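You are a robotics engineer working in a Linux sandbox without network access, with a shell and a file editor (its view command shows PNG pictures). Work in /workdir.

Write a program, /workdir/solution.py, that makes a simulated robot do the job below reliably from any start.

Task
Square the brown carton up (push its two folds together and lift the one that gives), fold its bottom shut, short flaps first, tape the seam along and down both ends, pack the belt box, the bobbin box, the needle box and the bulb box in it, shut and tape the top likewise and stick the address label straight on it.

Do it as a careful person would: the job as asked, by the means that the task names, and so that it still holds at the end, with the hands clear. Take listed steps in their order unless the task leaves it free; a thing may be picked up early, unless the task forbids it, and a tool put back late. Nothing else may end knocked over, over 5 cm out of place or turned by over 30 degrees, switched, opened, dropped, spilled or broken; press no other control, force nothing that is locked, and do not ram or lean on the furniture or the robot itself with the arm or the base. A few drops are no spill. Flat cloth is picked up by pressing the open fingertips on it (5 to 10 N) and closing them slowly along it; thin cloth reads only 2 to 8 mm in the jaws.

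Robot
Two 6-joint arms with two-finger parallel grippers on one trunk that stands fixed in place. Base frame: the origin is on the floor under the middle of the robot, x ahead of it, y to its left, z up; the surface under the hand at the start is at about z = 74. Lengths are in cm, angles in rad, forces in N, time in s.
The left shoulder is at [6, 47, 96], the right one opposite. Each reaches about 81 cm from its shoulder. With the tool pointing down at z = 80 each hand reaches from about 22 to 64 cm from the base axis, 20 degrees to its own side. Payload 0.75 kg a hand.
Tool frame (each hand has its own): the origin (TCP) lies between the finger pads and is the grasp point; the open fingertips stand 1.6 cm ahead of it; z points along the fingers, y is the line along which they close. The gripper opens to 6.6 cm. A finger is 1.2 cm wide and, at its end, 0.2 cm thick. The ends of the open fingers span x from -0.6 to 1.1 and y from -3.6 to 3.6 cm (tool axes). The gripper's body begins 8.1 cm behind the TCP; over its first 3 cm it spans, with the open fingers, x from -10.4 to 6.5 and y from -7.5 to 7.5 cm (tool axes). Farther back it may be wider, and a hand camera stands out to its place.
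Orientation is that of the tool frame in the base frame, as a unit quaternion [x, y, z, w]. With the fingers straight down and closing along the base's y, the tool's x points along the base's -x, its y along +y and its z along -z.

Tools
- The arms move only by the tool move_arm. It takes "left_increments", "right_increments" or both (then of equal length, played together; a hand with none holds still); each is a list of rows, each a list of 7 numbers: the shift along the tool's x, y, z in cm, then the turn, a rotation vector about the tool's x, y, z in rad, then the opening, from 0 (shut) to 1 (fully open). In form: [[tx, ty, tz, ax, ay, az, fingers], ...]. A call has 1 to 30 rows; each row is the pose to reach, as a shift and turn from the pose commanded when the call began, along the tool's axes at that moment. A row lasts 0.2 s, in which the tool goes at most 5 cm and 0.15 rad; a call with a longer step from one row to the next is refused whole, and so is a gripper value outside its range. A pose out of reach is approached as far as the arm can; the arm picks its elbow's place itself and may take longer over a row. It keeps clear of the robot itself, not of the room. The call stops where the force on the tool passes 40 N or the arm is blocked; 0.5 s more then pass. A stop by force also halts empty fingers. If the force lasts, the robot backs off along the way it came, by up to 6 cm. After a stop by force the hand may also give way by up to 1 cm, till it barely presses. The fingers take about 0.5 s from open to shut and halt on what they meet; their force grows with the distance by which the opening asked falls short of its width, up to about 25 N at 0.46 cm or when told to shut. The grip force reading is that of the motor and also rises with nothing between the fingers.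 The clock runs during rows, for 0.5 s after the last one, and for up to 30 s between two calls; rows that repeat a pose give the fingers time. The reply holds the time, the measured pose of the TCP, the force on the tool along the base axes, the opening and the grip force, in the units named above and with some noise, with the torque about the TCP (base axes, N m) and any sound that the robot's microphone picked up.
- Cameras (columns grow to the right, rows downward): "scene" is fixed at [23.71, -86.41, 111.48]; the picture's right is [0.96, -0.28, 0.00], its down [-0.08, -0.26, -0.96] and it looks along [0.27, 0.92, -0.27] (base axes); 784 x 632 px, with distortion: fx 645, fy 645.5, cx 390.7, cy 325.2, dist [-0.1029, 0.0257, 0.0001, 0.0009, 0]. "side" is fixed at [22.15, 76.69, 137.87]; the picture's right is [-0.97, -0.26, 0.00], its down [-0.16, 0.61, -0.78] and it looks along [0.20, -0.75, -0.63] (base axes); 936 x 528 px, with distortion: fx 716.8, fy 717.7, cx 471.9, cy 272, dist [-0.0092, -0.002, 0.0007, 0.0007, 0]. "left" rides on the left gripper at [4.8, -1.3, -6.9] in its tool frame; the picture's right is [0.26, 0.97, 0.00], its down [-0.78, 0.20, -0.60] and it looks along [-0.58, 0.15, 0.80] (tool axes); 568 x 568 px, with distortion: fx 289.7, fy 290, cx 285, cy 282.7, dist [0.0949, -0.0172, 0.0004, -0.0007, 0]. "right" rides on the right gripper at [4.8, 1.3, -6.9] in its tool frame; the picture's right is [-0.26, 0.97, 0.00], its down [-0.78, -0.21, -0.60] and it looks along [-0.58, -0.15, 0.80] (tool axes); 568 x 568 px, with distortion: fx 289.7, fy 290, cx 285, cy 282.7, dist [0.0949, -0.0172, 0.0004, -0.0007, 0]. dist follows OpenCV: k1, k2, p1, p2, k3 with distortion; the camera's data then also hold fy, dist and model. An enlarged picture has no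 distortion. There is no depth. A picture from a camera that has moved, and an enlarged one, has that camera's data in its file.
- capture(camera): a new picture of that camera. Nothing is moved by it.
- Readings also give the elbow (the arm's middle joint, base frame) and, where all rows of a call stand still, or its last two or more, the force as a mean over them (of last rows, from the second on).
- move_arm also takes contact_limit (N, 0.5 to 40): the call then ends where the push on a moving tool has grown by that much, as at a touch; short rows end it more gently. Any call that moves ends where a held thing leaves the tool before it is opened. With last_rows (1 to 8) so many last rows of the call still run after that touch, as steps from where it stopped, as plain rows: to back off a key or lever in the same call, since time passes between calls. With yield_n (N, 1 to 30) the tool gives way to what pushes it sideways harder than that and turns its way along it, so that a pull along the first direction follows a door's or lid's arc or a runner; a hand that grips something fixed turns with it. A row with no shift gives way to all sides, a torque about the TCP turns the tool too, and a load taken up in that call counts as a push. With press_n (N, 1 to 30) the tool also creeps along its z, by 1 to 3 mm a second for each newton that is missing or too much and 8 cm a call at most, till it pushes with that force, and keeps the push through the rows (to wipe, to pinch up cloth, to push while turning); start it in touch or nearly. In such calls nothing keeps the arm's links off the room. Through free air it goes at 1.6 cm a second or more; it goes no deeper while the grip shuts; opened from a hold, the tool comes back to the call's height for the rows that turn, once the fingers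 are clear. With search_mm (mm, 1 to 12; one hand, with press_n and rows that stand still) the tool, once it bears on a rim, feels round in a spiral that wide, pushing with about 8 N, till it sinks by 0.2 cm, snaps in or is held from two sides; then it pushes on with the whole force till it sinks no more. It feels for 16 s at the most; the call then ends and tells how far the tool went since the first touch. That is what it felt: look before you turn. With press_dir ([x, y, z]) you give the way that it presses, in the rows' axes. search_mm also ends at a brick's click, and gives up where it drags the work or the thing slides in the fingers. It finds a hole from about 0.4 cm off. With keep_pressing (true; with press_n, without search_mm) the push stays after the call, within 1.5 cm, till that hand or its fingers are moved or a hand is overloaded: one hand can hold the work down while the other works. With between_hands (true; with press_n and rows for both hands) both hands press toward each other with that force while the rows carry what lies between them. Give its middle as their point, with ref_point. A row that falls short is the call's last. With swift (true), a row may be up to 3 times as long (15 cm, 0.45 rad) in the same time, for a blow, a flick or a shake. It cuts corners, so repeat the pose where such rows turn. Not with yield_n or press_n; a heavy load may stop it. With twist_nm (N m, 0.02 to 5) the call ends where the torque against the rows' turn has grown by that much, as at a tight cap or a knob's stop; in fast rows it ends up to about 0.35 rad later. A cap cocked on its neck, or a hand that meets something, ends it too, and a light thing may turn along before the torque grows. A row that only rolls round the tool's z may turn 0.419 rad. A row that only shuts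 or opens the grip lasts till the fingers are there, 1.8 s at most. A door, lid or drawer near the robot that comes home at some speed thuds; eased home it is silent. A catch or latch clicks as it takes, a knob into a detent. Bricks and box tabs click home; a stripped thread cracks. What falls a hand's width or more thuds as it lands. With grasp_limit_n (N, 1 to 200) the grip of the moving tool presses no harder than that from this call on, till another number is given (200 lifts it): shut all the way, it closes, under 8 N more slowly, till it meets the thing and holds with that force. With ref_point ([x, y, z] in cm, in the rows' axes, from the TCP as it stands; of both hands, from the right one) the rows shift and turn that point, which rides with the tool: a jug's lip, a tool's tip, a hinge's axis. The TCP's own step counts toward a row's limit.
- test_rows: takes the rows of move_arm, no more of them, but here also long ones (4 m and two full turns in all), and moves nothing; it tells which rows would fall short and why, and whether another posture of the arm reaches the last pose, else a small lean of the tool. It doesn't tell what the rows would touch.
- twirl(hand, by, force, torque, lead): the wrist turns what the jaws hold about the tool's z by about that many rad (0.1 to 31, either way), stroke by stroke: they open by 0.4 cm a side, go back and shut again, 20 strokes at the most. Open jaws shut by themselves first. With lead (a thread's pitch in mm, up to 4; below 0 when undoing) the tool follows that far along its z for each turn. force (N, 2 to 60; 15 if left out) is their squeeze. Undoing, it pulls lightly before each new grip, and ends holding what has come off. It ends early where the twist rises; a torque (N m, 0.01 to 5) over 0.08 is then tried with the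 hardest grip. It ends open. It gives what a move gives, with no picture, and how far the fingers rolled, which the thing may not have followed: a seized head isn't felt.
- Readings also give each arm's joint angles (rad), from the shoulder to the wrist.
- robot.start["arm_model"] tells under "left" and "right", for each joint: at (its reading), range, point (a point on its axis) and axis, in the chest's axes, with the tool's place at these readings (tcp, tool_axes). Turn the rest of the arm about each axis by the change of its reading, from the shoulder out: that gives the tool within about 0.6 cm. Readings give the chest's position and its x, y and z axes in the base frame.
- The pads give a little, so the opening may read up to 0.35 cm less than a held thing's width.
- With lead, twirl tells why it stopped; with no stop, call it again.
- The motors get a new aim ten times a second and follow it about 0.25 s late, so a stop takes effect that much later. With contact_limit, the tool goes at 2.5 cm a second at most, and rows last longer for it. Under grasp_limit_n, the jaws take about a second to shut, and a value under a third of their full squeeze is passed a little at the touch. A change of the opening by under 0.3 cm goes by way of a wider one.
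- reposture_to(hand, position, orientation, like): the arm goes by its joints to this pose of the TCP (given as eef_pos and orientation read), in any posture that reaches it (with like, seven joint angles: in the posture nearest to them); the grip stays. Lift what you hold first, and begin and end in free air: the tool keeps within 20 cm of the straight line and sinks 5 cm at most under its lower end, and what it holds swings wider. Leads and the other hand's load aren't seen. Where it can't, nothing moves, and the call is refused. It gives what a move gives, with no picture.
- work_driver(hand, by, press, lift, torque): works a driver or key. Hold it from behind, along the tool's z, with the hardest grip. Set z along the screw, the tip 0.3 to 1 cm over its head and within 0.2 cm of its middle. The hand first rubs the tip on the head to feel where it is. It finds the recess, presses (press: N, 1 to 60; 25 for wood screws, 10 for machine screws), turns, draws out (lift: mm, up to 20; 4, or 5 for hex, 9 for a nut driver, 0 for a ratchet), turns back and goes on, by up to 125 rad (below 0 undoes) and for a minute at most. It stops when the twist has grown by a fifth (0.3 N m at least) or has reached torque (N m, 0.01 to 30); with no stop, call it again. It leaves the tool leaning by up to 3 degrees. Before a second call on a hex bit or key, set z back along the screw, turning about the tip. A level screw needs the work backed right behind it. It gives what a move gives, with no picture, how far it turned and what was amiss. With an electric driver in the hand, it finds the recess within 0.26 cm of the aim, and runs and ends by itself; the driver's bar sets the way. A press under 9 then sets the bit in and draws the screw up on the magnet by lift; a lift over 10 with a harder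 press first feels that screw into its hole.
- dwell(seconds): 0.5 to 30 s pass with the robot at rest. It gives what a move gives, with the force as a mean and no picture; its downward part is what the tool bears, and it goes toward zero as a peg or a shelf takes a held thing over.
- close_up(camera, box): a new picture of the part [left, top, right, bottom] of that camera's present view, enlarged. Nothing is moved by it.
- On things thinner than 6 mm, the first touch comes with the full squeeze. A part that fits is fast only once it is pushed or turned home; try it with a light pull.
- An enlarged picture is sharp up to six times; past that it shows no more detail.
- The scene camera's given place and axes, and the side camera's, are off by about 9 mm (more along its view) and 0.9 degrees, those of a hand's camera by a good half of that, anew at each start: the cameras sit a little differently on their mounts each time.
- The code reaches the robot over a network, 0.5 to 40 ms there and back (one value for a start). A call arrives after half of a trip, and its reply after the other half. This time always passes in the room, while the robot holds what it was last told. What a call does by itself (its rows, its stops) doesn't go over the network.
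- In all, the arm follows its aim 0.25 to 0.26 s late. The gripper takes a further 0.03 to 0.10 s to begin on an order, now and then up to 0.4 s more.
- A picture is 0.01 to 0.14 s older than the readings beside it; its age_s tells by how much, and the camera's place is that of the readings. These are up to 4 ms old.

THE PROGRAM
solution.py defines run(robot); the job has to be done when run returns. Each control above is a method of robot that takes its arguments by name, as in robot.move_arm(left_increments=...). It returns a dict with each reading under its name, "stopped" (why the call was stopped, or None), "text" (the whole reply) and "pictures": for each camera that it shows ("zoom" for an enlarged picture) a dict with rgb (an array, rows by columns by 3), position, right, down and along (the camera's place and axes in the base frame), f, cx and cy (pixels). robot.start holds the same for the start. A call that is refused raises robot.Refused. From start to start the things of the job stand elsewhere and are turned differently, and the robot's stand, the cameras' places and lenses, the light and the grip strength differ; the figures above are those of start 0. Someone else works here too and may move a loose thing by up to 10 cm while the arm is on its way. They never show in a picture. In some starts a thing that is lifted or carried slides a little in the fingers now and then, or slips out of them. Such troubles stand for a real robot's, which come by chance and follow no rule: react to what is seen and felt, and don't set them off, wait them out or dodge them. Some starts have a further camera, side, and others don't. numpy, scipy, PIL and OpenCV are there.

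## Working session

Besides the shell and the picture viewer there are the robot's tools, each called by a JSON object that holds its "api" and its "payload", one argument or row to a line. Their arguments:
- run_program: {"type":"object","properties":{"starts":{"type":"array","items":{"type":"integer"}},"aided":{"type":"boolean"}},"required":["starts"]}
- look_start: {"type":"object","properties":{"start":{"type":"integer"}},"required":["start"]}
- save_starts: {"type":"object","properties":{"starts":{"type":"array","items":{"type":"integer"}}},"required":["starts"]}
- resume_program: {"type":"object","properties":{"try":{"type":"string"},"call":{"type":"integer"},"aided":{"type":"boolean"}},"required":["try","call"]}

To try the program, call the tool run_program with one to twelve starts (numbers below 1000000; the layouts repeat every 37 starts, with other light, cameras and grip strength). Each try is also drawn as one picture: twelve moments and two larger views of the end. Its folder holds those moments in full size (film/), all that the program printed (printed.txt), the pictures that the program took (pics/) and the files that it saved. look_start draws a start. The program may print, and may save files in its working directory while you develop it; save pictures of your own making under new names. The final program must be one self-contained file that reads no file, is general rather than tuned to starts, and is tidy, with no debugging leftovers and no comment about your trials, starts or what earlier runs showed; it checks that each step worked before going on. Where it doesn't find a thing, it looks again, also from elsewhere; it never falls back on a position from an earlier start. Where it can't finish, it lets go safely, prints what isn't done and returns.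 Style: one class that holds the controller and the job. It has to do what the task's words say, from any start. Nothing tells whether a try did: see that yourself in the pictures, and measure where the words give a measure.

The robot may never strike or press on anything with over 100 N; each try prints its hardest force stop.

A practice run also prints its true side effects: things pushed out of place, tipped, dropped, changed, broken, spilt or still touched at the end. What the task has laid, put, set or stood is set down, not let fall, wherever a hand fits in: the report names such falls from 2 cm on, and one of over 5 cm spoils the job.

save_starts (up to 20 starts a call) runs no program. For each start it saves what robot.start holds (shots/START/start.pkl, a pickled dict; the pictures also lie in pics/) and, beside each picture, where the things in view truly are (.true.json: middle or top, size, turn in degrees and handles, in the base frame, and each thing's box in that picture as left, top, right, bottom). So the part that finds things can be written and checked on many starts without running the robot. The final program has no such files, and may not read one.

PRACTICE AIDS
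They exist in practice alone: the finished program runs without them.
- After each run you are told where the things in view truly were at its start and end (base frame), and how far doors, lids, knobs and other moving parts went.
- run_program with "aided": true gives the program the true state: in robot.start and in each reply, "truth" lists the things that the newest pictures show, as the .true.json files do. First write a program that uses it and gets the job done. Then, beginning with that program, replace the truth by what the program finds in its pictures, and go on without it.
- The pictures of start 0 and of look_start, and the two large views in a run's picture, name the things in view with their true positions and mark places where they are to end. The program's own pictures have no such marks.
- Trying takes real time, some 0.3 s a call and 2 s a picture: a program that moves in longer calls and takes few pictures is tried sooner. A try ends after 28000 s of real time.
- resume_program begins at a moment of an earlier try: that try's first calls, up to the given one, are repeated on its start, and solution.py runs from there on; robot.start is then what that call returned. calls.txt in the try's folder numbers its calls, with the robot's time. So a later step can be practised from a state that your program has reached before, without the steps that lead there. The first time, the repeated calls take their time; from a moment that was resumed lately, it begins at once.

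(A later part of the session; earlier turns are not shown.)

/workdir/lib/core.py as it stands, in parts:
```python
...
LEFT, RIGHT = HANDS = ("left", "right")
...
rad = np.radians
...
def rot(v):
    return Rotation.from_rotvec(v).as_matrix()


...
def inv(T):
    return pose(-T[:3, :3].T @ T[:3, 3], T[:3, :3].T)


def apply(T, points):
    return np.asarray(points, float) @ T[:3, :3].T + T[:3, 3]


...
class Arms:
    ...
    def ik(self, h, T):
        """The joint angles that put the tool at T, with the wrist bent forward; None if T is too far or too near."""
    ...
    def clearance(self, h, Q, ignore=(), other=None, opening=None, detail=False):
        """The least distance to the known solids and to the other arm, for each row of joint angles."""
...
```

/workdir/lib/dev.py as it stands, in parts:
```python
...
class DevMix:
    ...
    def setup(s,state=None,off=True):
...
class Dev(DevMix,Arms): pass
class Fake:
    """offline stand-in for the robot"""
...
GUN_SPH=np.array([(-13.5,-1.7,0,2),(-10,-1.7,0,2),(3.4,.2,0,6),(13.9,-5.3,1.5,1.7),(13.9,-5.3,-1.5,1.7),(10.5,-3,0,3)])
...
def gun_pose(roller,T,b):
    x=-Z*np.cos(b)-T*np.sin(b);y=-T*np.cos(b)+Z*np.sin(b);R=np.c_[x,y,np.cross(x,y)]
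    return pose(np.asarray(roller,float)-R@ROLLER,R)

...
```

```bash
cd /workdir; cat lib/core.py
```

```text
import numpy as np
import cv2
from scipy.optimize import least_squares
from scipy.spatial.transform import Rotation

LEFT, RIGHT = HANDS = ("left", "right")
X, Y, Z = np.eye(3)
TABLE = 74.0
JOINTS = [0, 1, 3, 4, 5, 6]
UPPER_ARM, FOREARM, HAND_LENGTH, ELBOW_OFFSET = 30.594, 30.0, 19.975, 0.1974
TOOL_IN_WRIST = np.array([[0.0, 0, 1], [0, 1, 0], [-1, 0, 0]])
JOINT_FRICTION = np.array([4.0, 9.5, 8.5, 3.0, 3.0, 6.0]) / 1000
JOINT_SAG = np.array([0.0, 3.5, 2.8, 7.0, 0.7, -2.5]) / 1000
TIP = 1.6
FULL_GAP = 6.6
rad = np.radians


class Stuck(Exception):
    pass


def unit(v):
    v = np.asarray(v, float)
    return v / np.linalg.norm(v)


def rot(v):
    return Rotation.from_rotvec(v).as_matrix()


def rotvec(R):
    return Rotation.from_matrix(R).as_rotvec()


def pose(p, R=None):
    T = np.eye(4)
    T[:3, 3] = p
    if R is not None:
        T[:3, :3] = R
    return T


def inv(T):
    return pose(-T[:3, :3].T @ T[:3, 3], T[:3, :3].T)


def apply(T, points):
    return np.asarray(points, float) @ T[:3, :3].T + T[:3, 3]


def shift(T, d):
    return pose(T[:3, 3] + d, T[:3, :3])


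def turn_about(T, point, v):
    R = rot(v)
    return pose(point - R @ point, R) @ T


def axes(z, y):
    z = unit(z)
    y = unit(y - z * (z @ y))
    return np.c_[np.cross(y, z), y, z]


def blend(A, B, s):
    return pose(A[:3, 3] + (B[:3, 3] - A[:3, 3]) * s, A[:3, :3] @ rot(rotvec(A[:3, :3].T @ B[:3, :3]) * s))


def span(A, B, distance, angle):
    """How far two poses are apart, in units of a distance or an angle, whichever is more."""
    return max(np.linalg.norm(B[:3, 3] - A[:3, 3]) / distance, np.linalg.norm(rotvec(A[:3, :3].T @ B[:3, :3])) / angle)


def camera_pose(picture):
    return pose(picture["position"], Rotation.from_matrix(np.c_[picture["right"], picture["down"], picture["along"]]).as_matrix())


def tip(p, R, side=0.0):
    """The tool pose that has the fingertips' middle, or a point `side` cm off it along y, at p."""
    return pose(np.asarray(p, float) - TIP * R[:, 2] - side * R[:, 1], R)


def spin(axis, angles):
    """Rotation matrices about a coordinate axis, one for each angle."""
    R = np.zeros(np.shape(angles) + (3, 3))
    i, j = (axis + 1) % 3, (axis + 2) % 3
    R[..., axis, axis] = 1
    R[..., i, i] = R[..., j, j] = np.cos(angles)
    R[..., j, i] = np.sin(angles)
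    R[..., i, j] = -R[..., j, i]
    return R


def block(centre, size, R=None):
    return pose(centre, R), np.asarray(size, float) / 2


def grid(xs, ys, zs, radius=0.0):
    return [(x, y, z, radius) for x in xs for y in ys for z in zs]


def hand_spheres(opening):
    """Points with radii that outline the gripper, in the tool frame."""
    gap = opening * FULL_GAP / 2
    spheres = []
    for back in (0.0, 1.5, 3.0, 5.0, 6.7):
        wide, inner, outer = 0.6 + 0.32 * back, gap + 0.1 * back, gap + 0.2 + 0.38 * back
        spheres += grid((-wide, wide), (-outer, -inner, inner, outer), (TIP - back,))
    spheres += grid((-2.5, 1.5), np.linspace(-7.5, 7.5, 7), (-7.1, -9.9))
    spheres += grid((4.0, 6.2), (-2.4, 0.0, 2.4), (-6.7, -8.9))
    spheres += grid((-11.0, -8.5, -6.0), (-2.7, 0.0, 2.7), (-9.1, -13.7))
    spheres += grid((0.0,), (0.0,), (-12.0, -15.0, -18.0, -20.0), 3.4)
    return np.array(spheres)


def block_distance(points, solid):
    T, half = solid
    d = np.abs((points - T[:3, 3]) @ T[:3, :3]) - half
    return np.linalg.norm(np.maximum(d, 0), axis=-1) + np.minimum(d.max(axis=-1), 0)


class Arms:
    def __init__(self, robot):
        self.robot = robot
        self.last = robot.start
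        chest = np.array(robot.start["chest position"])
        model = robot.start["arm_model"]
        self.shoulder = {h: chest + model[h]["point"][1] for h in HANDS}
        self.sense = {h: np.sign(model[h]["axis"][0][2]) for h in HANDS}
        self.limits = np.array(model[LEFT]["range"])[JOINTS] + [0.1, -0.1]
        self.limits[4] = 0.2, 2.0
        self.offset = {h: np.zeros(6) for h in HANDS}
        self.opening = {h: 1.0 for h in HANDS}
        self.load = {h: np.zeros((0, 4)) for h in HANDS}
        self.commanded, self.aim, self.drift, self.bias = {}, {}, {}, {}
        for h in HANDS:
            self.resync(h)
        self.mount = {h: inv(self.commanded[h]) @ camera_pose(robot.start["pictures"][h]) for h in HANDS}
        self.solids = {"table": block([70, 0, TABLE - 5], [94, 300, 10]),
                       "platform": block([-10, 0, 73.5], [57, 130, 20])}
        self.rng = np.random.default_rng(0)

    # ---- kinematics

    def chain(self, h, q):
        """Elbow, wrist, tool position and tool axes for joint angles q (any leading shape)."""
        q, s = np.asarray(q, float), self.sense[h]
        waist = spin(2, s * q[..., 0])
        elbow = self.shoulder[h] + UPPER_ARM * (waist @ spin(1, q[..., 1] + ELBOW_OFFSET))[..., 2]
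        fore = waist @ spin(1, q[..., 1] + q[..., 2] - np.pi / 2)
        wrist = elbow + FOREARM * fore[..., 0]
        R = fore @ spin(0, s * q[..., 3]) @ spin(1, q[..., 4]) @ spin(0, s * q[..., 5]) @ TOOL_IN_WRIST
        return elbow, wrist, wrist + HAND_LENGTH * R[..., 2], R

    def fk(self, h, q):
        return pose(*self.chain(h, q)[2:])

    def ik(self, h, T):
        """The joint angles that put the tool at T, with the wrist bent forward; None if T is too far or too near."""
        s = self.sense[h]
        w = T[:3, 3] - HAND_LENGTH * T[:3, 2] - self.shoulder[h]
        reach, d = np.hypot(w[0], w[1]), np.linalg.norm(w)
        if not 12 < d < UPPER_ARM + FOREARM - 0.3:
            return None
        q0 = s * np.arctan2(w[1], w[0])
        upper = np.arctan2(reach, w[2]) - np.arccos((UPPER_ARM ** 2 + d * d - FOREARM ** 2) / (2 * UPPER_ARM * d))
        bend = np.arccos((d * d - UPPER_ARM ** 2 - FOREARM ** 2) / (2 * UPPER_ARM * FOREARM))
        q1, q2 = upper - ELBOW_OFFSET, bend + ELBOW_OFFSET
        M = (spin(2, s * q0) @ spin(1, q1 + q2 - np.pi / 2)).T @ T[:3, :3] @ TOOL_IN_WRIST.T
        return np.array([q0, q1, q2, s * np.arctan2(M[1, 0], -M[2, 0]), np.arccos(np.clip(M[0, 0], -1, 1)), s * np.arctan2(M[0, 1], M[0, 2])])

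    def postures(self, h, T):
        q = self.ik(h, T)
        return [q] if q is not None and np.all(q > self.limits[:, 0]) and np.all(q < self.limits[:, 1]) else []

    def follow(self, h, poses, q, jump=0.7):
        """Joint angles along closely spaced poses, starting from q; None if the arm cannot follow them."""
        path = []
        for T in poses:
            options = self.postures(h, T)
            if not options:
                return None
            best = min(options, key=lambda o: np.abs(o - q).max())
            if np.abs(best - q).max() > jump:
                return None
            q = best
            path.append(q)

    def read_pose(self, h):
        return pose(self.last[h + "_eef_pos"], Rotation.from_quat(self.last[h + "_orientation"]).as_matrix())

    def joints(self, h):
        coarse, fine = np.array(self.last[h + "_joint angles"])[JOINTS], self.ik(h, self.read_pose(h))
        return (fine if fine is not None and np.abs(fine - coarse).max() < 0.03 else coarse) + self.offset[h]

    def at(self, h):
        return self.fk(h, self.joints(h))

    def goal(self, h):
        return self.fk(h, self.aim[h])

    def tip_at(self, h, side=0.0):
        return apply(self.at(h), [0, side, TIP])

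    def gap(self, h):
        return self.last[h + "_finger_gap"]

    def resync(self, h):
        self.commanded[h], self.aim[h] = self.read_pose(h), self.joints(h)
        self.drift[h], self.bias[h] = np.zeros(6), np.zeros(6)

    # ---- clearance

    def body(self, h, Q, opening=None):
        """Centres (poses x points x 3) and radii of the spheres that outline an arm and its load."""
        elbow, wrist, p, R = self.chain(h, np.atleast_2d(Q))
        spheres = np.r_[hand_spheres(self.opening[h] if opening is None else opening), self.load[h]]
        hand = p[:, None] + np.einsum("nij,kj->nki", R, spheres[:, :3])
        along = np.linspace(0, 0.85, 6)[None, :, None]
        arm = elbow[:, None] * (1 - along) + wrist[:, None] * along
        return np.concatenate([hand, arm], 1), np.r_[spheres[:, 3], np.full(6, 3.4)]

    def clearance(self, h, Q, ignore=(), other=None, opening=None, detail=False):
        """The least distance to the known solids and to the other arm, for each row of joint angles."""
        points, radii = self.body(h, Q, opening)
        gaps = {name: (block_distance(points, solid) - radii).min(1)
                for name, solid in self.solids.items() if not name.startswith(tuple(ignore))}
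        if "arm" not in ignore:
            mate = HANDS[h == LEFT]
            there, sizes = self.body(mate, self.aim[mate] if other is None else other)
            d2 = (points ** 2).sum(2)[:, :, None] + (there ** 2).sum(2)[:, None] - 2 * points @ there.transpose(0, 2, 1)
            gaps["arm"] = (np.sqrt(np.maximum(d2, 0)) - radii[:, None] - sizes).min((1, 2)) - 1.0
        if detail:
            return gaps
        return np.min(list(gaps.values()), 0)

    def plan(self, h, target, margin=2.0, ignore=()):
        """A path by the joints from the present aim to the target angles that keeps clear of everything."""
        start = self.aim[h]
        weights = np.array([55, 55, 40, 18, 22, 12.0])
        ends = self.clearance(h, [start, target], ignore)

        def line(a, b):
            return np.linspace(a, b, int(np.linalg.norm((b - a) * weights) / 1.5) + 2)

        def free(a, b):
            Q = line(a, b)
            need = np.full(len(Q), margin)
            for end, gap in zip((start, target), ends):
                need = np.minimum(need, gap - 0.15 + 0.15 * np.linalg.norm((Q - end) * weights, axis=1))
            return np.all(self.clearance(h, Q, ignore) >= need)

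        def raised(q):
            T, options = self.fk(h, q), [[]]
            for d in (Z * 6, -T[:3, 2] * 6 + Z * 2, Z * 14, -T[:3, 2] * 8 + Z * 12, Z * 24 - X * 4):
                path = self.follow(h, [shift(T, d * s) for s in (0.25, 0.5, 0.75, 1)], q)
                if path is not None and free(q, path[-1]):
                    options.append([path[-1]])
            return options

        def length(nodes):
            return np.linalg.norm(np.diff(nodes, axis=0) * weights, axis=1).sum()

        if free(start, target):
            return [target]
        routes = [([start] + a, b + [target]) for a in raised(start) for b in raised(target)]
        for head, tail in sorted(routes, key=lambda r: length(r[0] + r[1])):
            if free(head[-1], tail[0]):
                return head[1:] + tail
        for attempt in range(400):
            head, tail = routes[self.rng.integers(len(routes))]
            via = (head[-1] + tail[0]) / 2 + self.rng.normal(size=6) * [0.3, 0.3, 0.3, 0.5, 0.5, 0.7] * (0.5 + attempt / 300)
            via = np.clip(via - [0, 0.2, 0, 0, 0, 0], *self.limits.T)
            if self.clearance(h, via, ignore)[0] > margin and free(head[-1], via) and free(via, tail[0]):
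                return head[1:] + [via] + tail
        raise Stuck(f"no free way for the {h} hand")

    # ---- motion

    def call(self, name, **arguments):
        reply = getattr(self.robot, name)(**arguments)
        if "left_eef_pos" in reply:
            self.last = reply
        return reply

    def motor_pose(self, h, q):
        """The pose to command so that the soft, rubbing joints come to the true angles q."""
        self.drift[h] = np.clip(self.drift[h] + (q - self.aim[h]) / 0.002, -1, 1)
        self.aim[h] = q
        return self.fk(h, q - self.offset[h] + JOINT_FRICTION * self.drift[h] - JOINT_SAG + self.bias[h])

    def play(self, paths, hold=0, **options):
        """Runs rows of true joint angles, for one hand or both; tells whether they ran to their end."""
        rows = [{h: self.commanded[h] for h in paths}]
        for i in range(max(len(Q) for Q in paths.values()) + hold):
            before, after = rows[-1], {h: self.motor_pose(h, Q[min(i, len(Q) - 1)]) for h, Q in paths.items()}
            parts = int(max(span(before[h], after[h], 4.9, 0.147) for h in paths)) + 1
            rows += [{h: blend(before[h], after[h], (k + 1) / parts) for h in paths} for k in range(parts)]
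        for chunk in np.array_split(rows[1:], np.ceil((len(rows) - 1) / 30)):
            steps = {h: [inv(self.commanded[h]) @ row[h] for row in chunk] for h in paths}
            reply = self.call("move_arm", **options, **{
                h + "_increments": [[*map(float, S[:3, 3]), *map(float, rotvec(S[:3, :3])), float(self.opening[h])] for S in steps[h]]
                for h in paths})
            self.commanded.update(chunk[-1])
            if reply["stopped"]:
                for h in paths:
                    self.resync(h)
                return False
        return True

    def settle(self, *hands, within=0.15):
        """Takes out what is left of the tracking error of hands that stand in free air."""
        for attempt in range(3):
            astray = [h for h in hands if span(self.at(h), self.goal(h), within, 0.02) > 1]
            if not astray:
                return
            for h in astray:
                error = np.clip(self.aim[h] - self.joints(h), -0.04, 0.04)
                moves = np.abs(error) > 0.0015
                self.bias[h] = self.bias[h] + error * moves * np.where(error * self.drift[h] < 0, 0.5, 1.0)
                self.drift[h] = np.where(moves, np.sign(error), self.drift[h])
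            self.play({h: [self.aim[h]] for h in astray})

    def move(self, left=None, right=None, speed=8.0, turn=0.6, hold=0, grip=None, **options):
        """Moves the tools on straight lines through true poses; lists for both hands keep in step."""
        ways = {h: list(way) if isinstance(way, list) else [way] for h, way in zip(HANDS, (left, right)) if way is not None}
        for h, opening in (grip or {}).items():
            self.opening[h] = opening
            ways.setdefault(h, [self.goal(h)])
        legs = max(len(way) for way in ways.values())
        ways = {h: [self.goal(h)] + way + way[-1:] * (legs - len(way)) for h, way in ways.items()}
        rows = np.max([[span(a, b, speed, turn) / 0.2 for a, b in zip(way, way[1:])] for way in ways.values()], 0)
        marks = np.r_[0, np.cumsum(rows + 1e-6)]
        times = np.interp(np.linspace(0, marks[-1], int(np.ceil(marks[-1])) + 1)[1:], marks, np.arange(legs + 1))
        for refinement in range(4):
            paths = {h: self.follow(h, [blend(way[i], way[i + 1], t - i) for t in times for i in [min(int(t), legs - 1)]], self.aim[h], 2.0)
                     for h, way in ways.items()}
            if any(Q is None for Q in paths.values()):
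                raise Stuck("a hand cannot follow its way")
            jumps = np.max([np.abs(np.diff(np.r_[[self.aim[h]], Q], axis=0)).max(1) for h, Q in paths.items()], 0) > 0.3
            if not jumps.any():
                break
            times = np.sort(np.r_[times, ((np.r_[0, times[:-1]] + times) / 2)[jumps]])
        else:
            raise Stuck("a hand's way twists its wrist")
        return self.play(paths, hold, **options)

    def travel(self, h, target, opening=None, margin=2.0, ignore=(), pace=1.0):
        """Goes through free air to a pose or to joint angles."""
        if np.shape(target) == (4, 4):
            options = self.postures(h, target)
            if not options:
                raise Stuck(f"a pose is out of the {h} hand's reach")
            target = min(options, key=lambda q: np.abs(q - self.aim[h]).sum())
        if opening is not None:
            self.opening[h] = opening
        nodes = [self.aim[h]] + self.plan(h, target, margin, ignore)
        self.bias[h] = self.bias[h] * 0.5
        Q = np.concatenate([np.linspace(a, b, 60) for a, b in zip(nodes, nodes[1:])])
        p, R = self.chain(h, Q)[2:]
        turned = np.linalg.norm(rotvec(R[:-1].transpose(0, 2, 1) @ R[1:]), axis=1)
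        cost = np.max([np.linalg.norm(np.diff(p, axis=0), axis=1) / 4.0, turned / 0.135, np.abs(np.diff(Q, axis=0)).max(1) / 0.2], 0)
        marks = np.r_[0, np.cumsum(cost / pace + 1e-9)]
        times = np.linspace(0, marks[-1], int(np.ceil(marks[-1])) + 1)[1:]
        if not self.play({h: np.array([np.interp(times, marks, column) for column in Q.T]).T}):
            raise Stuck(f"the {h} hand met something on its way")

    def viewpoint(self, h, eye, target, margin=2.0, ignore=()):
        """The nearest free posture that has the hand's camera at `eye`, looking at `target`."""
        along = unit(np.asarray(target, float) - eye)
        first = axes(along, X if abs(along[0]) < 0.9 else Z)
        options = [q for roll in np.arange(0, 6.28, 0.2)
                   for q in self.postures(h, pose(eye, first @ rot(Z * roll)) @ inv(self.mount[h])) if abs(q[4]) > 0.25]
        if options:
            options = np.array(options)
            options = options[self.clearance(h, options, ignore) > margin]
        if not len(options):
            return None
        return min(options, key=lambda q: np.linalg.norm(q - self.aim[h]))
```

```bash
cd /workdir; cat lib/dev.py; cat dry.py; cat runs/039_start0/solution.py
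```

```text
import pickle,os
from core import *
np.set_printoptions(precision=2,suppress=True,linewidth=200)
OFF0={'left':rad([-0.84,-0.66,0.18,1.59,0.91,-0.5]),'right':rad([-1.4,-0.12,-0.42,0.7,3.84,-3.76])}
class DevMix:
    n=0
    def __init__(s,robot):
        if 'left' not in robot.start.get('pictures',{}) or 'arm_model' not in robot.start or 'right' not in robot.start['pictures']:
            st=pickle.load(open('/workdir/shots/0/start.pkl','rb'));real=robot.start
            class R: pass
            r=R();r.start=st;super().__init__(r);s.robot=robot
            if 'left_eef_pos' in real: s.last=real
        else: super().__init__(robot)
    def setup(s,state=None,off=True):
        s.shots=[];s.truth={};s.log=[]
        if state:
            d=pickle.load(open('/workdir/runs/'+state+'.pkl','rb'))
            if 'K' in d:
                s.offset=d['dq'];s.commanded=d['cmd'];s.aim=d['q'];s.opening=d['open'];s.n=d['n'];s.last=d['last']
            else: d.pop('limits',0);s.__dict__.update(d)
        elif off:
            s.offset=dict(OFF0)
            for h in HANDS:s.resync(h)
        return s
    def save(s,name):
        if isinstance(s.robot,Fake): return
        d={k:v for k,v in s.__dict__.items() if k not in('robot','shots','log')};d['n']=s.n
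        d['last']={k:v for k,v in s.last.items() if k!='pictures'}
        pickle.dump(d,open(name+'.pkl','wb'));print('saved',name,'at call',s.n)
    def call(s,name,**kw):
        s.n+=1
        if isinstance(s.robot,Fake):
            s.last=dict(s.last)
            for h in HANDS:
                q=np.zeros(7);q[JOINTS]=s.aim[h]-s.offset[h];s.last[h+'_joint angles']=q;T=s.fk(h,q[JOINTS]);s.last[h+'_eef_pos']=T[:3,3];s.last[h+'_orientation']=Rotation.from_matrix(T[:3,:3]).as_quat()
                if h+'_increments' in kw:
                    a=np.array([[0]*7]+kw[h+'_increments']);step=np.linalg.norm(np.diff(a[:,:3],axis=0),axis=1).max()
                    tn=max(np.linalg.norm(rotvec(rot(p[3:6]).T@rot(q_[3:6]))) for p,q_ in zip(a,a[1:]))
                    if step>5 or tn>.15: print('DRY: long row',s.n,h,step,tn)
            z={'rgb':np.zeros((10,10,3),np.uint8)}
            return dict(s.last,stopped=None,pictures={k:z for k in('zoom','left','right','side','scene')})
        r=super().call(name,**kw)
        for t in r.get('truth',[]):s.truth[t['name']]=t
        if name=='move_arm':
            extra=[l for l in r['text'].split('\n') if not l.startswith(('left_','right_','chest','t:','stops so far')) and 'joints allow' not in l]
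            if extra: print('   !',s.n,str(extra)[:260])
            for h in HANDS:
                if h+'_increments' in kw:
                    s.log.append((h,s.n,s.aim[h].copy(),s.joints(h),s.drift[h].copy()))
                    if np.abs(s.joints(h)-s.aim[h]).max()>.3: print('   joint miss',h,s.joints(h),s.aim[h])
        return r
    def force(s,h): return np.array(s.last[h+'_contact_force'])
    def rep(s,tag='',hands=HANDS):
        if isinstance(s.robot,Fake):
            print(tag,*[f"{h[0]} q{s.aim[h].round(1)} "+str({k:round(float(v[0]),1) for k,v in s.clearance(h,s.aim[h],detail=True).items() if v[0]<2}) for h in hands]);return
        print(tag,'#%d'%s.n,*[f"{h[0]}: tip {s.tip_at(h).round(1)} err {(s.at(h)[:3,3]-s.goal(h)[:3,3]).round(1)} F {s.force(h).round(0)} g {s.gap(h)}" for h in hands])
    def snap(s,*cams,tag='',quiet=False):
        s.truth={}
        for c in cams or('side','scene'):
            if isinstance(c,str): im=s.call('capture',camera=c)['pictures'][c]['rgb']
            else: im=s.call('close_up',camera=c[0],box=list(c[1]))['pictures']['zoom']['rgb']
            im=np.ascontiguousarray(im[...,::-1]);cv2.putText(im,f'{tag} #{s.n}',(8,30),0,1,(0,255,255),2);s.shots.append(im)
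        if not quiet:s.show(tag)
    def show(s,tag=''):
        o=[]
        for n,t in sorted(s.truth.items()):
            if 'now' in t:
                if abs(t['now'])>.6 and n not in('brown carton back wall',): o.append(''.join(w[0] for w in n.split()[2:])+':%g'%t['now'])
            elif n in('brown carton','red tape gun') or ('tape' in n):o.append(f"{n[-6:]}{t.get('centre')}y{t.get('yaw')}t{t.get('tilt')}")
        if o:print('   T',tag,' '.join(o))
    def sheet(s,cols=4,w=400):
        if isinstance(s.robot,Fake): return
        if os.path.exists('/workdir/tmp/m.png'): os.remove('/workdir/tmp/m.png')
        pickle.dump(s.log,open('log.pkl','wb'))
        ims=[cv2.resize(i,(w,int(i.shape[0]*w/i.shape[1])),interpolation=cv2.INTER_AREA) for i in s.shots]
        if not ims:return
        H=max(i.shape[0] for i in ims);cols=min(cols,len(ims));M=np.zeros((H*((len(ims)+cols-1)//cols),cols*w,3),np.uint8)
        for k,i in enumerate(ims):M[k//cols*H:k//cols*H+i.shape[0],k%cols*w:k%cols*w+w]=i
        cv2.imwrite('/workdir/tmp/m.png',M)
class Dev(DevMix,Arms): pass
class Fake:
    """offline stand-in for the robot"""
    def __init__(s,start=0): s.start=pickle.load(open(f'/workdir/shots/{start}/start.pkl','rb'))
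GUN_SPH=np.array([(-13.5,-1.7,0,2),(-10,-1.7,0,2),(3.4,.2,0,6),(13.9,-5.3,1.5,1.7),(13.9,-5.3,-1.5,1.7),(10.5,-3,0,3)])
ROLLER=np.array([13.9,-5.3,0.1])
def gun_pose(roller,T,b):
    x=-Z*np.cos(b)-T*np.sin(b);y=-T*np.cos(b)+Z*np.sin(b);R=np.c_[x,y,np.cross(x,y)]
    return pose(np.asarray(roller,float)-R@ROLLER,R)

def lying(c,default=((47.7,2.2),6)):
    t=c.truth.get('brown carton',{'centre':[*default[0],0],'yaw':default[1]-90});yaw=rad(t['yaw']+90);u=rot([0,0,yaw])@Y;v=rot([0,0,yaw])@X
    M=np.array(t['centre'],float);M[2]=74.2
    return u,v,M+11*u,M-11*u
import sys; sys.path.insert(0,'/workdir/lib')
from dev import *
import runpy
runpy.run_path('/workdir/solution.py')['run'](Fake())
import sys; sys.path.insert(0,'/workdir/lib')
from dev import *
SC=('scene',(160,160,620,540));SD=('side',(300,100,700,400))
def run(robot):
    c=Dev(robot).setup('038_start0/pre')
    try: job(c)
    finally: c.sheet(4,400)
def job(c):
    u,v,A,B=lying(c,((46.6,-8.1),7))
    RRf=lambda a:axes(-Z*np.cos(a)+u*np.sin(a),-v)
    wall=lambda O,th,r,out:O+r*(-u*np.cos(rad(th))+Z*np.sin(rad(th)))+out*(u*np.sin(rad(th))+Z*np.cos(rad(th)))
    z=rot(Z*rad(-27))@(v*np.cos(.7)-Z*np.sin(.7));R=axes(z,np.cross(Z,z))@rot(Z*rad(30))
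    E=B+u*11-v*11.0+Z*.15
    c.move(left=shift(c.goal(LEFT),u*3+Z*14),right=shift(c.goal(RIGHT),Z*7),speed=12)
    c.solids['carton']=block((A+B)/2-u*6+Z*4,[25,36,8],np.c_[v,u,Z])
    c.travel(LEFT,tip(E-v*4+Z*4,R),opening=0);c.settle(LEFT)
    c.move(left=[tip(E+Z*1.2,R),tip(E-Z*.8,R)],speed=4,hold=1);c.rep('pin',[LEFT])
    B=B-v*3
    C=lambda th:tip(wall(B,th,15.2,0)-Z*1.8-u*.8,RRf(.3))
    c.travel(RIGHT,shift(C(33),-u*2+Z*4),opening=.7)
    c.move(right=[shift(C(33),-u*2),C(33)]);c.snap(SC,tag='in')
    c.move(right=[C(t) for t in (45,60,75)]+[tip(wall(B,90,13,0),RRf(.45))],speed=6,hold=1);c.rep(90);c.snap(SC,tag='90');c.save('p90')
    W=lambda th:tip(wall(B,th,12.5,.3),RRf(.45))
    for ths in ((105,120),(135,150),(165,)):
        c.move(right=[W(t) for t in ths],speed=6,hold=1);c.rep(ths,[RIGHT]);c.snap(SC,tag=str(ths))
    c.move(right=[W(t) for t in (150,135,120,105,90,75,60,50)],speed=8,hold=3);c.snap(SC,tag='released');c.save('rel')
    c.call('dwell',seconds=10);c.snap(SC)
```

```bash
cd /workdir
ls runs/039_start0 runs/039_start0/film; cat runs/039_start0/printed.txt | tail -30; cat start0/pics/000_scene.json | head -40
```

```text
runs/039_start0:
calls.txt
film
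film.png
log.pkl
p90.pkl
pics
printed.txt
rel.pkl
solution.py

runs/039_start0/film:
00_34s.png
01_40s.png
02_40s.png
03_48s.png
04_56s.png
05_64s.png
06_64s.png
07_71s.png
08_78s.png
09_89s.png
10_89s.png
11_89s.png
   ! 40 ["left hand out of reach, approached as far as the arm can: row 1 (row 1: the arm would meet the robot's body; short by 0.7 cm and 0.017 rad)"]
   ! 41 ["left hand out of reach, approached as far as the arm can: row 1 (row 1: the arm would meet the robot's body; short by 0.4 cm and 0.017 rad)"]
   ! 42 ["left hand out of reach, approached as far as the arm can: row 1 (row 1: the arm would meet the robot's body; short by 0.3 cm and 0.017 rad)"]
pin #43 l: tip [ 36.5 -10.2  75.3] err [ 0.8 -0.6  1.7] F [-2.  8. 14.] g 0.0
   T in carton[46.6, -8.2, 74.2]y-83.0t0 lw:35.8 rw:35.8 pe gun[42.5, -39.0, 76.9]y-13.0t0
90 #47 l: tip [ 36.5 -10.2  75.3] err [ 0.8 -0.7  1.7] F [-2.  5. 12.] g 0.0 r: tip [ 45.3 -19.7  87.5] err [ 0.3 -0.2  0.3] F [-2. -4.  3.] g 4.6
   T 90 carton[46.9, -7.7, 74.2]y-81.0t0 ftf:1.3 lbf:6.6 lw:92.2 rw:92.2
saved p90 at call 48
(105, 120) #49 r: tip [ 44.6 -13.5  85.2] err [ 0.5 -0.5  0.3] F [-8. -8.  2.] g 4.6
   T (105, 120) carton[46.9, -7.7, 74.2]y-81.0t0 bbf:-1.7 ftf:1.3 lbf:6.6 lw:122.8 rw:122.8
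(135, 150) #51 r: tip [45.9 -9.2 83.6] err [ 2.2 -0.7  3.4] F [-11. -18.  28.] g 4.71
   T (135, 150) carton[47.9, -5.3, 74.2]y-77.0t0 bbf:-3.2 ftf:1.3 lbf:6.6 rbf:2.4 rw:135
   ! 53 ['stopped in row 3 (right hand): the force on the tool passed its limit at 40 N (the readings are from after the stop); the commanded pose is now the measured one']
(165,) #53 r: tip [45.9 -8.9 82.5] err [0. 0. 0.] F [ 1. -1. -5.] g 4.6
   T (165,) carton[47.8, 1.2, 74.2]y-79.0t0 bbf:-1.3 ftf:1 lbf:6.2 lw:108.8 rbf:1.6 rw:108.8
   T released carton[47.2, 3.0, 74.2]y-83.0t0 bbf:-1.2 lbf:6.2 rbf:1.4 rw:79.6 pe gun[42.5, -39.0, 76.9]y-13.0t0
saved rel at call 56
   T  carton[47.2, 3.0, 74.2]y-83.0t0 bbf:-1.2 lbf:6.2 rbf:1.4 rw:79.6 pe gun[42.5, -39.0, 76.9]y-13.0t0
{"position": [23.71, -86.41, 111.48], "right": [0.9587, -0.2845, 0.0], "down": [-0.0764, -0.2575, -0.9633], "along": [0.2741, 0.9234, -0.2686], "f": 645.0, "cx": 390.7, "cy": 325.2, "fy": 645.5, "dist": [-0.1029, 0.0257, 0.0001, 0.0009, 0], "model": "radial", "age_s": 0.109}
```

View /workdir/start0/pics/000_side.png

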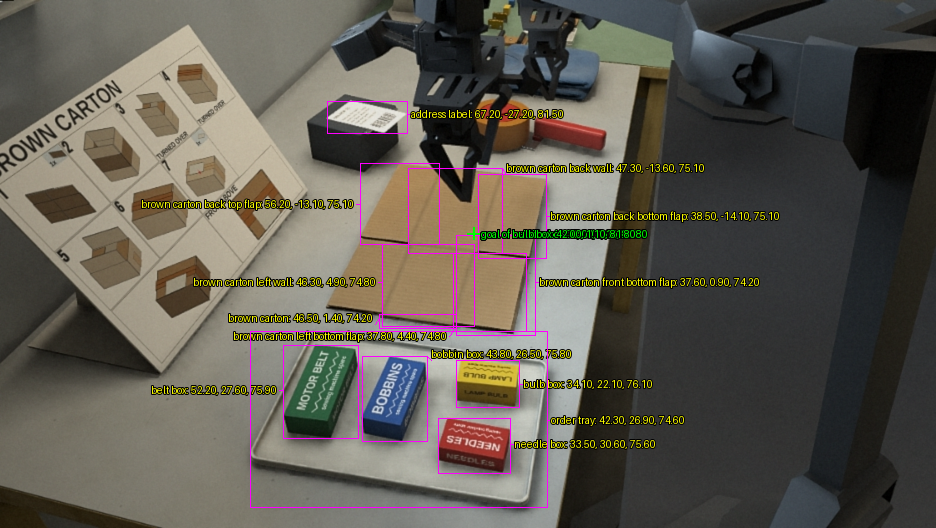

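View /workdir/tmp/m.png

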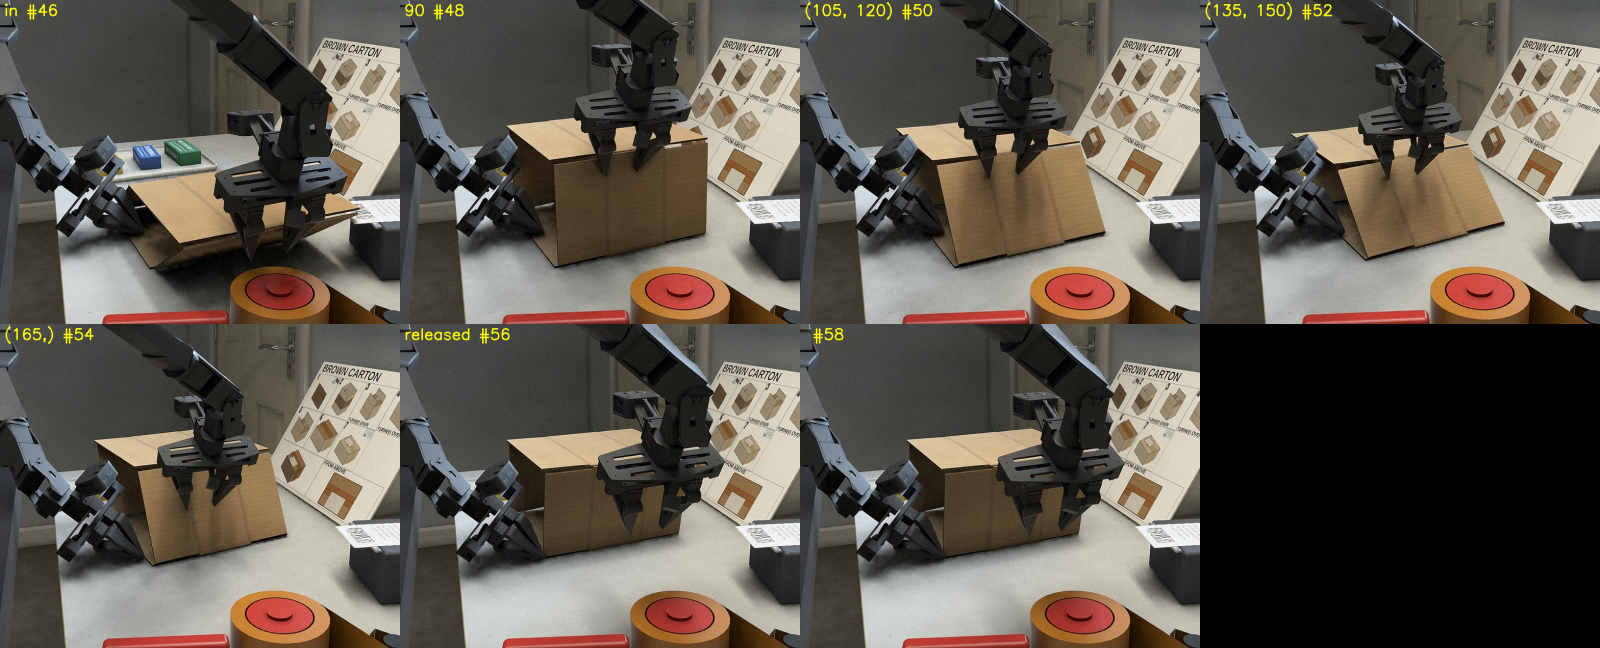

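```bash
cd /workdir; cat summ.py | head -30; python - <<'EOF'
import json,glob
t=json.load(open(glob.glob('/workdir/shots/0/pics/*side*.true.json')[0]))
ts=t if isinstance(t,list) else t.get('things',t)
for x in ts: print(x if 'flap' not in x['name'] or 'front bottom' in x['name'] else x['name'])
EOF
```

```text
import json,glob,pickle,sys,os
for s in range(40):
    if not os.path.exists(f'shots/{s}'): continue
    T={}
    for f in glob.glob(f'shots/{s}/pics/*.true.json'):
        for t in json.load(open(f))['things']: T[t['name']]=t
    d=pickle.load(open(f'shots/{s}/start.pkl','rb'))
    g=lambda n:(T[n]['centre'][:2],T[n]['yaw']) if n in T else None
    print(s,'side' in d['pictures'],'C',g('brown carton'),T['brown carton']['size'],'L',g('address label'),'belt',g('belt box'),'bulb',g('bulb box'), d['pictures']['scene']['position'].round(), sorted(set(n for n in T if 'carton' not in n and 'box' not in n and n not in('address label','order tray'))))
{'name': 'brown carton', 'centre': [46.5, 1.4, 74.2], 'size': [22.0, 10.1, 0.4], 'yaw': -87.0, 'tilt': 0, 'foot_top_z': [74.0, 74.3], 'box': [379, 314, 456, 328]}
{'name': 'belt box', 'centre': [52.2, 27.6, 75.9], 'size': [11.0, 5.0, 3.0], 'yaw': -84.0, 'tilt': 0, 'foot_top_z': [74.4, 77.4], 'box': [283, 345, 358, 438]}
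{'name': 'brown carton inside', 'top': [42.0, 1.1, 81.8], 'size': [20.8, 13.8], 'yaw': -87.0}
{'name': 'bobbin box', 'centre': [43.8, 26.5, 75.8], 'size': [9.5, 4.5, 2.8], 'yaw': -89.0, 'tilt': 0, 'foot_top_z': [74.4, 77.2], 'box': [362, 356, 427, 441]}
{'name': 'needle box', 'centre': [33.5, 30.6, 75.6], 'size': [7.0, 4.0, 2.4], 'yaw': 2.0, 'tilt': 0, 'foot_top_z': [74.4, 76.8], 'box': [438, 418, 510, 473]}
{'name': 'bulb box', 'centre': [34.1, 22.1, 76.1], 'size': [6.8, 3.4, 3.4], 'yaw': 7.0, 'tilt': 0, 'foot_top_z': [74.4, 77.8], 'box': [456, 360, 519, 407]}
{'name': 'address label', 'centre': [67.2, -27.2, 81.5], 'size': [7.6, 11.4, 0.0], 'yaw': -101.0, 'tilt': 0, 'foot_top_z': [81.4, 81.6], 'box': [327, 101, 407, 133]}
brown carton back bottom flap
brown carton right bottom flap
{'name': 'brown carton back wall', 'centre': [47.3, -13.6, 75.1], 'moves': 'turns', 'axis': [-1.0, -0.06, 0.0], 'pivot': [47.9, -24.6, 74.9], 'now': 178.0, 'shut_open': [90.0, 0.0], 'box': [408, 168, 502, 253]}
{'name': 'brown carton front bottom flap', 'centre': [37.6, 0.9, 74.2], 'handles': [[34.4, 4.2, 74.2]], 'moves': 'turns', 'axis': [-0.06, 1.0, 0.0], 'pivot': [41.4, 1.1, 74.2], 'now': 0.0, 'shut_open': [90.0, 0.0], 'box': [456, 235, 535, 335]}
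{'name': 'brown carton right wall', 'centre': [47.5, -17.1, 74.4], 'moves': 'turns', 'axis': [-1.0, -0.06, 0.0], 'pivot': [47.1, -9.6, 74.3], 'now': 2.0, 'shut_open': [90.0, 0.0]}
brown carton left bottom flap
{'name': 'order tray', 'centre': [42.3, 26.9, 74.6], 'size': [20.0, 30.0, 1.2], 'yaw': -86.0, 'tilt': 0, 'foot_top_z': [74.0, 75.2], 'box': [250, 331, 547, 507]}
{'name': 'brown carton left wall', 'centre': [46.3, 4.9, 74.8], 'moves': 'turns', 'axis': [-1.0, -0.06, 0.0], 'pivot': [46.7, -2.6, 74.9], 'now': 2.0, 'shut_open': [90.0, 0.0], 'box': [382, 244, 474, 326]}
brown carton back top flap
```

```bash
cd /workdir; cat > layouts.py <<'EOF'
import json,glob,pickle,os
import numpy as np,cv2
L={}
for s in range(37):
    T={}
    for f in glob.glob(f'shots/{s}/pics/*.true.json'):
        for t in json.load(open(f))['things']: T[t['name']]=t
    L[s]=T
pickle.dump(L,open('tmp/layouts.pkl','wb'))
names={}
for T in L.values():
    for n in T: names[n]=names.get(n,0)+1
print(names)
S=2.0
M=np.full((int(70*S)*7,int(130*S)*6,3),255,np.uint8)
for s,T in L.items():
    im=np.full((int(70*S),int(130*S),3),235,np.uint8)
    P=lambda x,y:(int((65-y)*S),int((85-x)*S))
    def rect(c,size,yaw,col):
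        a=np.radians(yaw);e=np.array([np.cos(a),np.sin(a)]);f=np.array([-e[1],e[0]])
        pts=np.array([P(*(np.array(c[:2])+i*e*size[0]/2+j*f*size[1]/2)) for i,j in((-1,-1),(1,-1),(1,1),(-1,1))]);cv2.fillPoly(im,[pts],col)
    for n,t in T.items():
        if n=='brown carton':
            a=np.radians(t['yaw']);rect(np.array(t['centre'][:2])+7.5*np.array([np.cos(a),np.sin(a)]),(37,25),t['yaw'],(90,140,190))
        elif n=='order tray': rect(t['centre'],t['size'],t['yaw'],(170,170,170))
    for n,t in T.items():
        if 'size' in t and 'centre' in t and 'carton' not in n and 'tray' not in n: rect(t['centre'],t['size'],t['yaw'],(0,0,0) if 'label' in n else (0,0,220) if 'gun' in n else (0,140,0))
    cv2.drawMarker(im,P(40,0),(255,0,0),cv2.MARKER_CROSS,10);cv2.putText(im,str(s),(2,14),0,.5,(0,0,0));cv2.rectangle(im,(0,0),im.shape[1::-1],(0,0,0))
    M[s//6*im.shape[0]:(s//6+1)*im.shape[0],s%6*im.shape[1]:(s%6+1)*im.shape[1]]=im
cv2.imwrite('tmp/lay.png',M)
EOF
python layouts.py
```

```text
{'brown carton': 37, 'belt box': 37, 'brown carton inside': 37, 'bobbin box': 37, 'needle box': 37, 'bulb box': 37, 'address label': 37, 'brown carton back bottom flap': 37, 'brown carton right bottom flap': 33, 'brown carton back wall': 37, 'brown carton front bottom flap': 37, 'brown carton right wall': 27, 'brown carton left bottom flap': 37, 'order tray': 30, 'brown carton left wall': 37, 'brown carton back top flap': 21, 'brown carton front top flap': 13, 'brown carton left top flap': 21, 'brown carton right top flap': 3}
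```

View /workdir/tmp/lay.png

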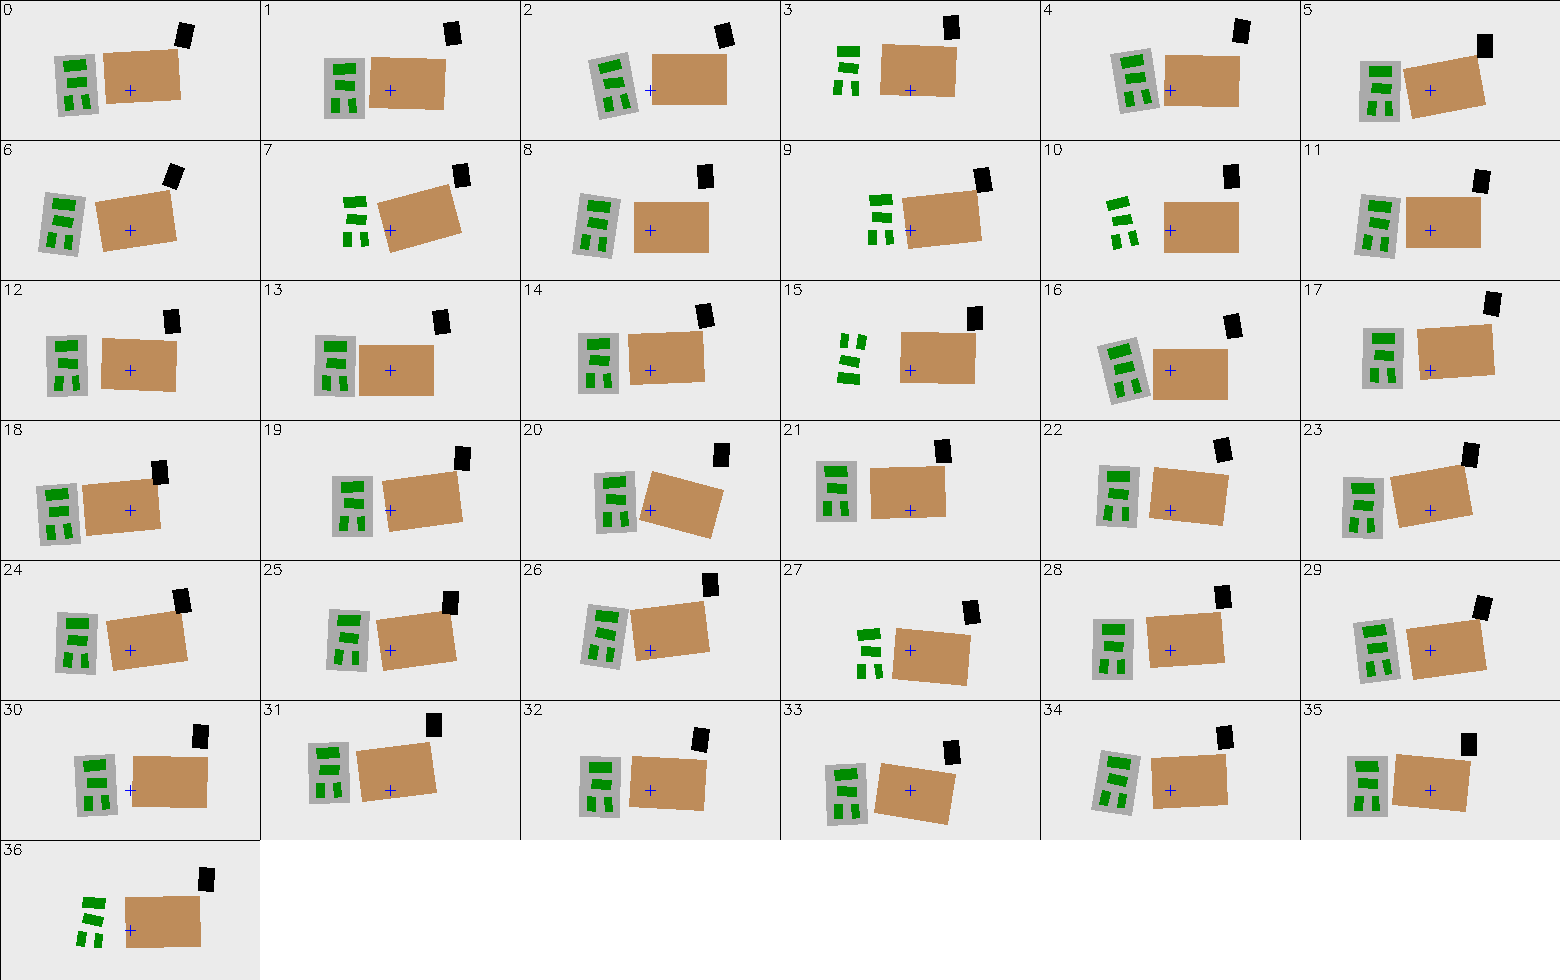

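```bash
cd /workdir; cat > tmp/s1.py <<'EOF'
import sys; sys.path.insert(0,'/workdir/lib')
from dev import *
c=Dev(Fake()).setup('029_start0/air')
H=c.H;print(H)
print('tool in gun',inv(H))
c.load[RIGHT]=np.c_[apply(H,GUN_SPH[:,:3]),GUN_SPH[:,3]]
def path(cx,cy,az,top):
    T=rot(Z*rad(az))@X;C=np.array([cx,cy,top])
    P=[(-12.2,-5,0),(-12.2,0,5),(-11,1.2,15),(-5,1.2,25),(0,1.2,25),(5,1.2,25),(11,1.2,30),(12.2,0,35),(12.2,-5,40),(12.2,-5,50)]
    return [gun_pose(C+T*t+Z*z,T,rad(b))@inv(H) for t,z,b in P]
for top in (91.6,84.6):
  print('top',top)
  for az in (120,135,150,165,180,195,210):
    row=[]
    for cx,cy in ((40,0),(40,-8),(40,-15),(45,0),(45,-8),(45,-15),(50,-8)):
        Q=[c.ik(RIGHT,T) for T in path(cx,cy,az,top)]
        if any(q is None for q in Q): row.append('   far      ');continue
        Q=np.array(Q);ok=np.all(Q>c.limits[:,0])&np.all(Q<c.limits[:,1])
        cl=c.clearance(RIGHT,Q,ignore=('arm',)).min()
        row.append(f"{'ok' if ok else 'NO'} {Q[:,4].min():.1f}-{Q[:,4].max():.1f} j{np.abs(np.diff(Q,axis=0)).max():.1f} c{cl:.0f}")
    print(az,' | '.join(row))
print(np.array([c.ik(RIGHT,T) for T in path(42,-8,180,91.6)]))
EOF
python tmp/s1.py; cat runs/029_start0/solution.py | tail -32
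```

```text
[[-0.83 -0.   -0.56 -5.43]
 [ 0.01  1.   -0.01  2.42]
 [ 0.56 -0.01 -0.83  2.42]
 [ 0.    0.    0.    1.  ]]
tool in gun [[-0.83  0.01  0.56 -5.87]
 [-0.    1.   -0.01 -2.39]
 [-0.56 -0.01 -0.83 -1.  ]
 [ 0.    0.    0.    1.  ]]
top 91.6
120    far       |    far       | NO 0.3-1.4 j5.8 c11 |    far       |    far       | NO 0.4-1.3 j5.9 c10 |    far      
135    far       | NO 0.4-1.2 j5.7 c11 | ok 0.5-1.2 j5.5 c11 |    far       | ok 0.5-1.1 j5.7 c8 | NO 0.5-1.1 j5.6 c8 | NO 0.6-1.0 j5.8 c6
150 NO 0.5-1.0 j6.1 c9 | NO 0.4-1.0 j6.0 c9 | NO 0.4-1.0 j5.9 c9 | NO 0.5-0.9 j6.1 c11 | NO 0.4-0.9 j6.0 c8 | NO 0.4-0.9 j5.8 c6 | NO 0.5-1.0 j5.9 c6
165 ok 0.4-1.0 j5.8 c8 | ok 0.4-1.0 j5.6 c8 | NO 0.4-1.1 j5.4 c8 |    far       | NO 0.4-1.1 j5.9 c10 | ok 0.3-1.2 j5.7 c6 |    far      
180    far       | NO 0.2-1.3 j4.9 c8 | NO 0.1-1.3 j4.8 c8 |    far       |    far       |    far       |    far      
195    far       |    far       |    far       |    far       |    far       |    far       |    far      
210    far       |    far       |    far       |    far       |    far       |    far       |    far      
top 84.6
120    far       |    far       | NO 0.1-1.3 j5.4 c4 |    far       |    far       | ok 0.2-1.3 j5.4 c4 |    far      
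135    far       | NO 0.3-1.2 j5.5 c4 | ok 0.2-1.1 j4.9 c4 |    far       | ok 0.3-1.1 j5.4 c4 | ok 0.3-1.0 j5.0 c4 | ok 0.4-1.0 j5.5 c1
150 ok 0.3-1.0 j5.4 c4 | NO 0.2-0.9 j5.1 c4 | NO 0.2-1.0 j5.4 c4 | NO 0.3-0.9 j6.0 c4 | NO 0.2-0.9 j5.8 c4 | NO 0.2-0.9 j5.6 c2 | NO 0.2-0.8 j5.9 c3
165 NO 0.2-0.8 j5.8 c3 | NO 0.2-0.9 j5.2 c3 | NO 0.2-1.0 j4.5 c3 | ok 0.2-1.0 j5.4 c4 | NO 0.2-1.0 j4.8 c4 | NO 0.1-1.0 j4.6 c2 | NO 0.1-1.2 j5.2 c4
180    far       | NO 0.1-1.2 j3.5 c3 | NO 0.0-1.2 j3.7 c3 |    far       |    far       | ok 0.2-1.3 j5.7 c4 |    far      
195    far       |    far       |    far       |    far       |    far       |    far       |    far      
210    far       |    far       |    far       |    far       |    far       |    far       |    far      
import sys; sys.path.insert(0,'/workdir/lib')
from dev import *
SC=('scene',(160,160,700,630));SD=('side',(300,100,600,340))
def run(robot):
    c=Dev(robot).setup('028_start0/held')
    try: job(c)
    finally: c.sheet(4,400)
def job(c):
    c.snap('scene');t=c.truth['red tape gun'];print(t)
    G=pose(t['centre'],rot(Z*rad(t['yaw']))@rot(Y*rad(t['tilt'])));H=inv(c.at(RIGHT))@G;c.H=H
    c.load[RIGHT]=np.c_[apply(H,GUN_SPH[:,:3]),GUN_SPH[:,3]];c.solids.pop('gun')
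    c.solids['feeder']=block([69,-27,78],[12,12,8]);c.shots=[]
    W=lambda p,b:gun_pose(p,-X,rad(b))@inv(H)
    c.move(right=shift(c.goal(RIGHT),Z*8))
    c.travel(RIGHT,W([54,-12,84],45),pace=.6);c.rep('air',[RIGHT]);c.snap(SC,'right');print(c.truth.get('red tape gun'),gun_pose([54,-12,84],-X,rad(45))[:3,3]);c.save('air')
    c.move(right=W([54,-12,76.0],45),speed=4,hold=1);c.rep('down',[RIGHT]);c.snap(SD)
    c.move(right=W([42,-12,76.0],45),speed=4,hold=1);c.rep('drag',[RIGHT]);c.snap(SD,SC);c.save('drag')
    c.move(right=W([40,-12,81.0],45),speed=4,hold=1);c.rep('lift',[RIGHT]);c.snap(SD,SC,'right')Traceback (most recent call last):
  File "/workdir/tmp/s1.py", line 22, in <module>
    print(np.array([c.ik(RIGHT,T) for T in path(42,-8,180,91.6)]))
          ~~~~~~~~^^^^^^^^^^^^^^^^^^^^^^^^^^^^^^^^^^^^^^^^^^^^^^^
ValueError: setting an array element with a sequence. The requested array has an inhomogeneous shape after 1 dimensions. The detected shape was (10,) + inhomogeneous part.
```

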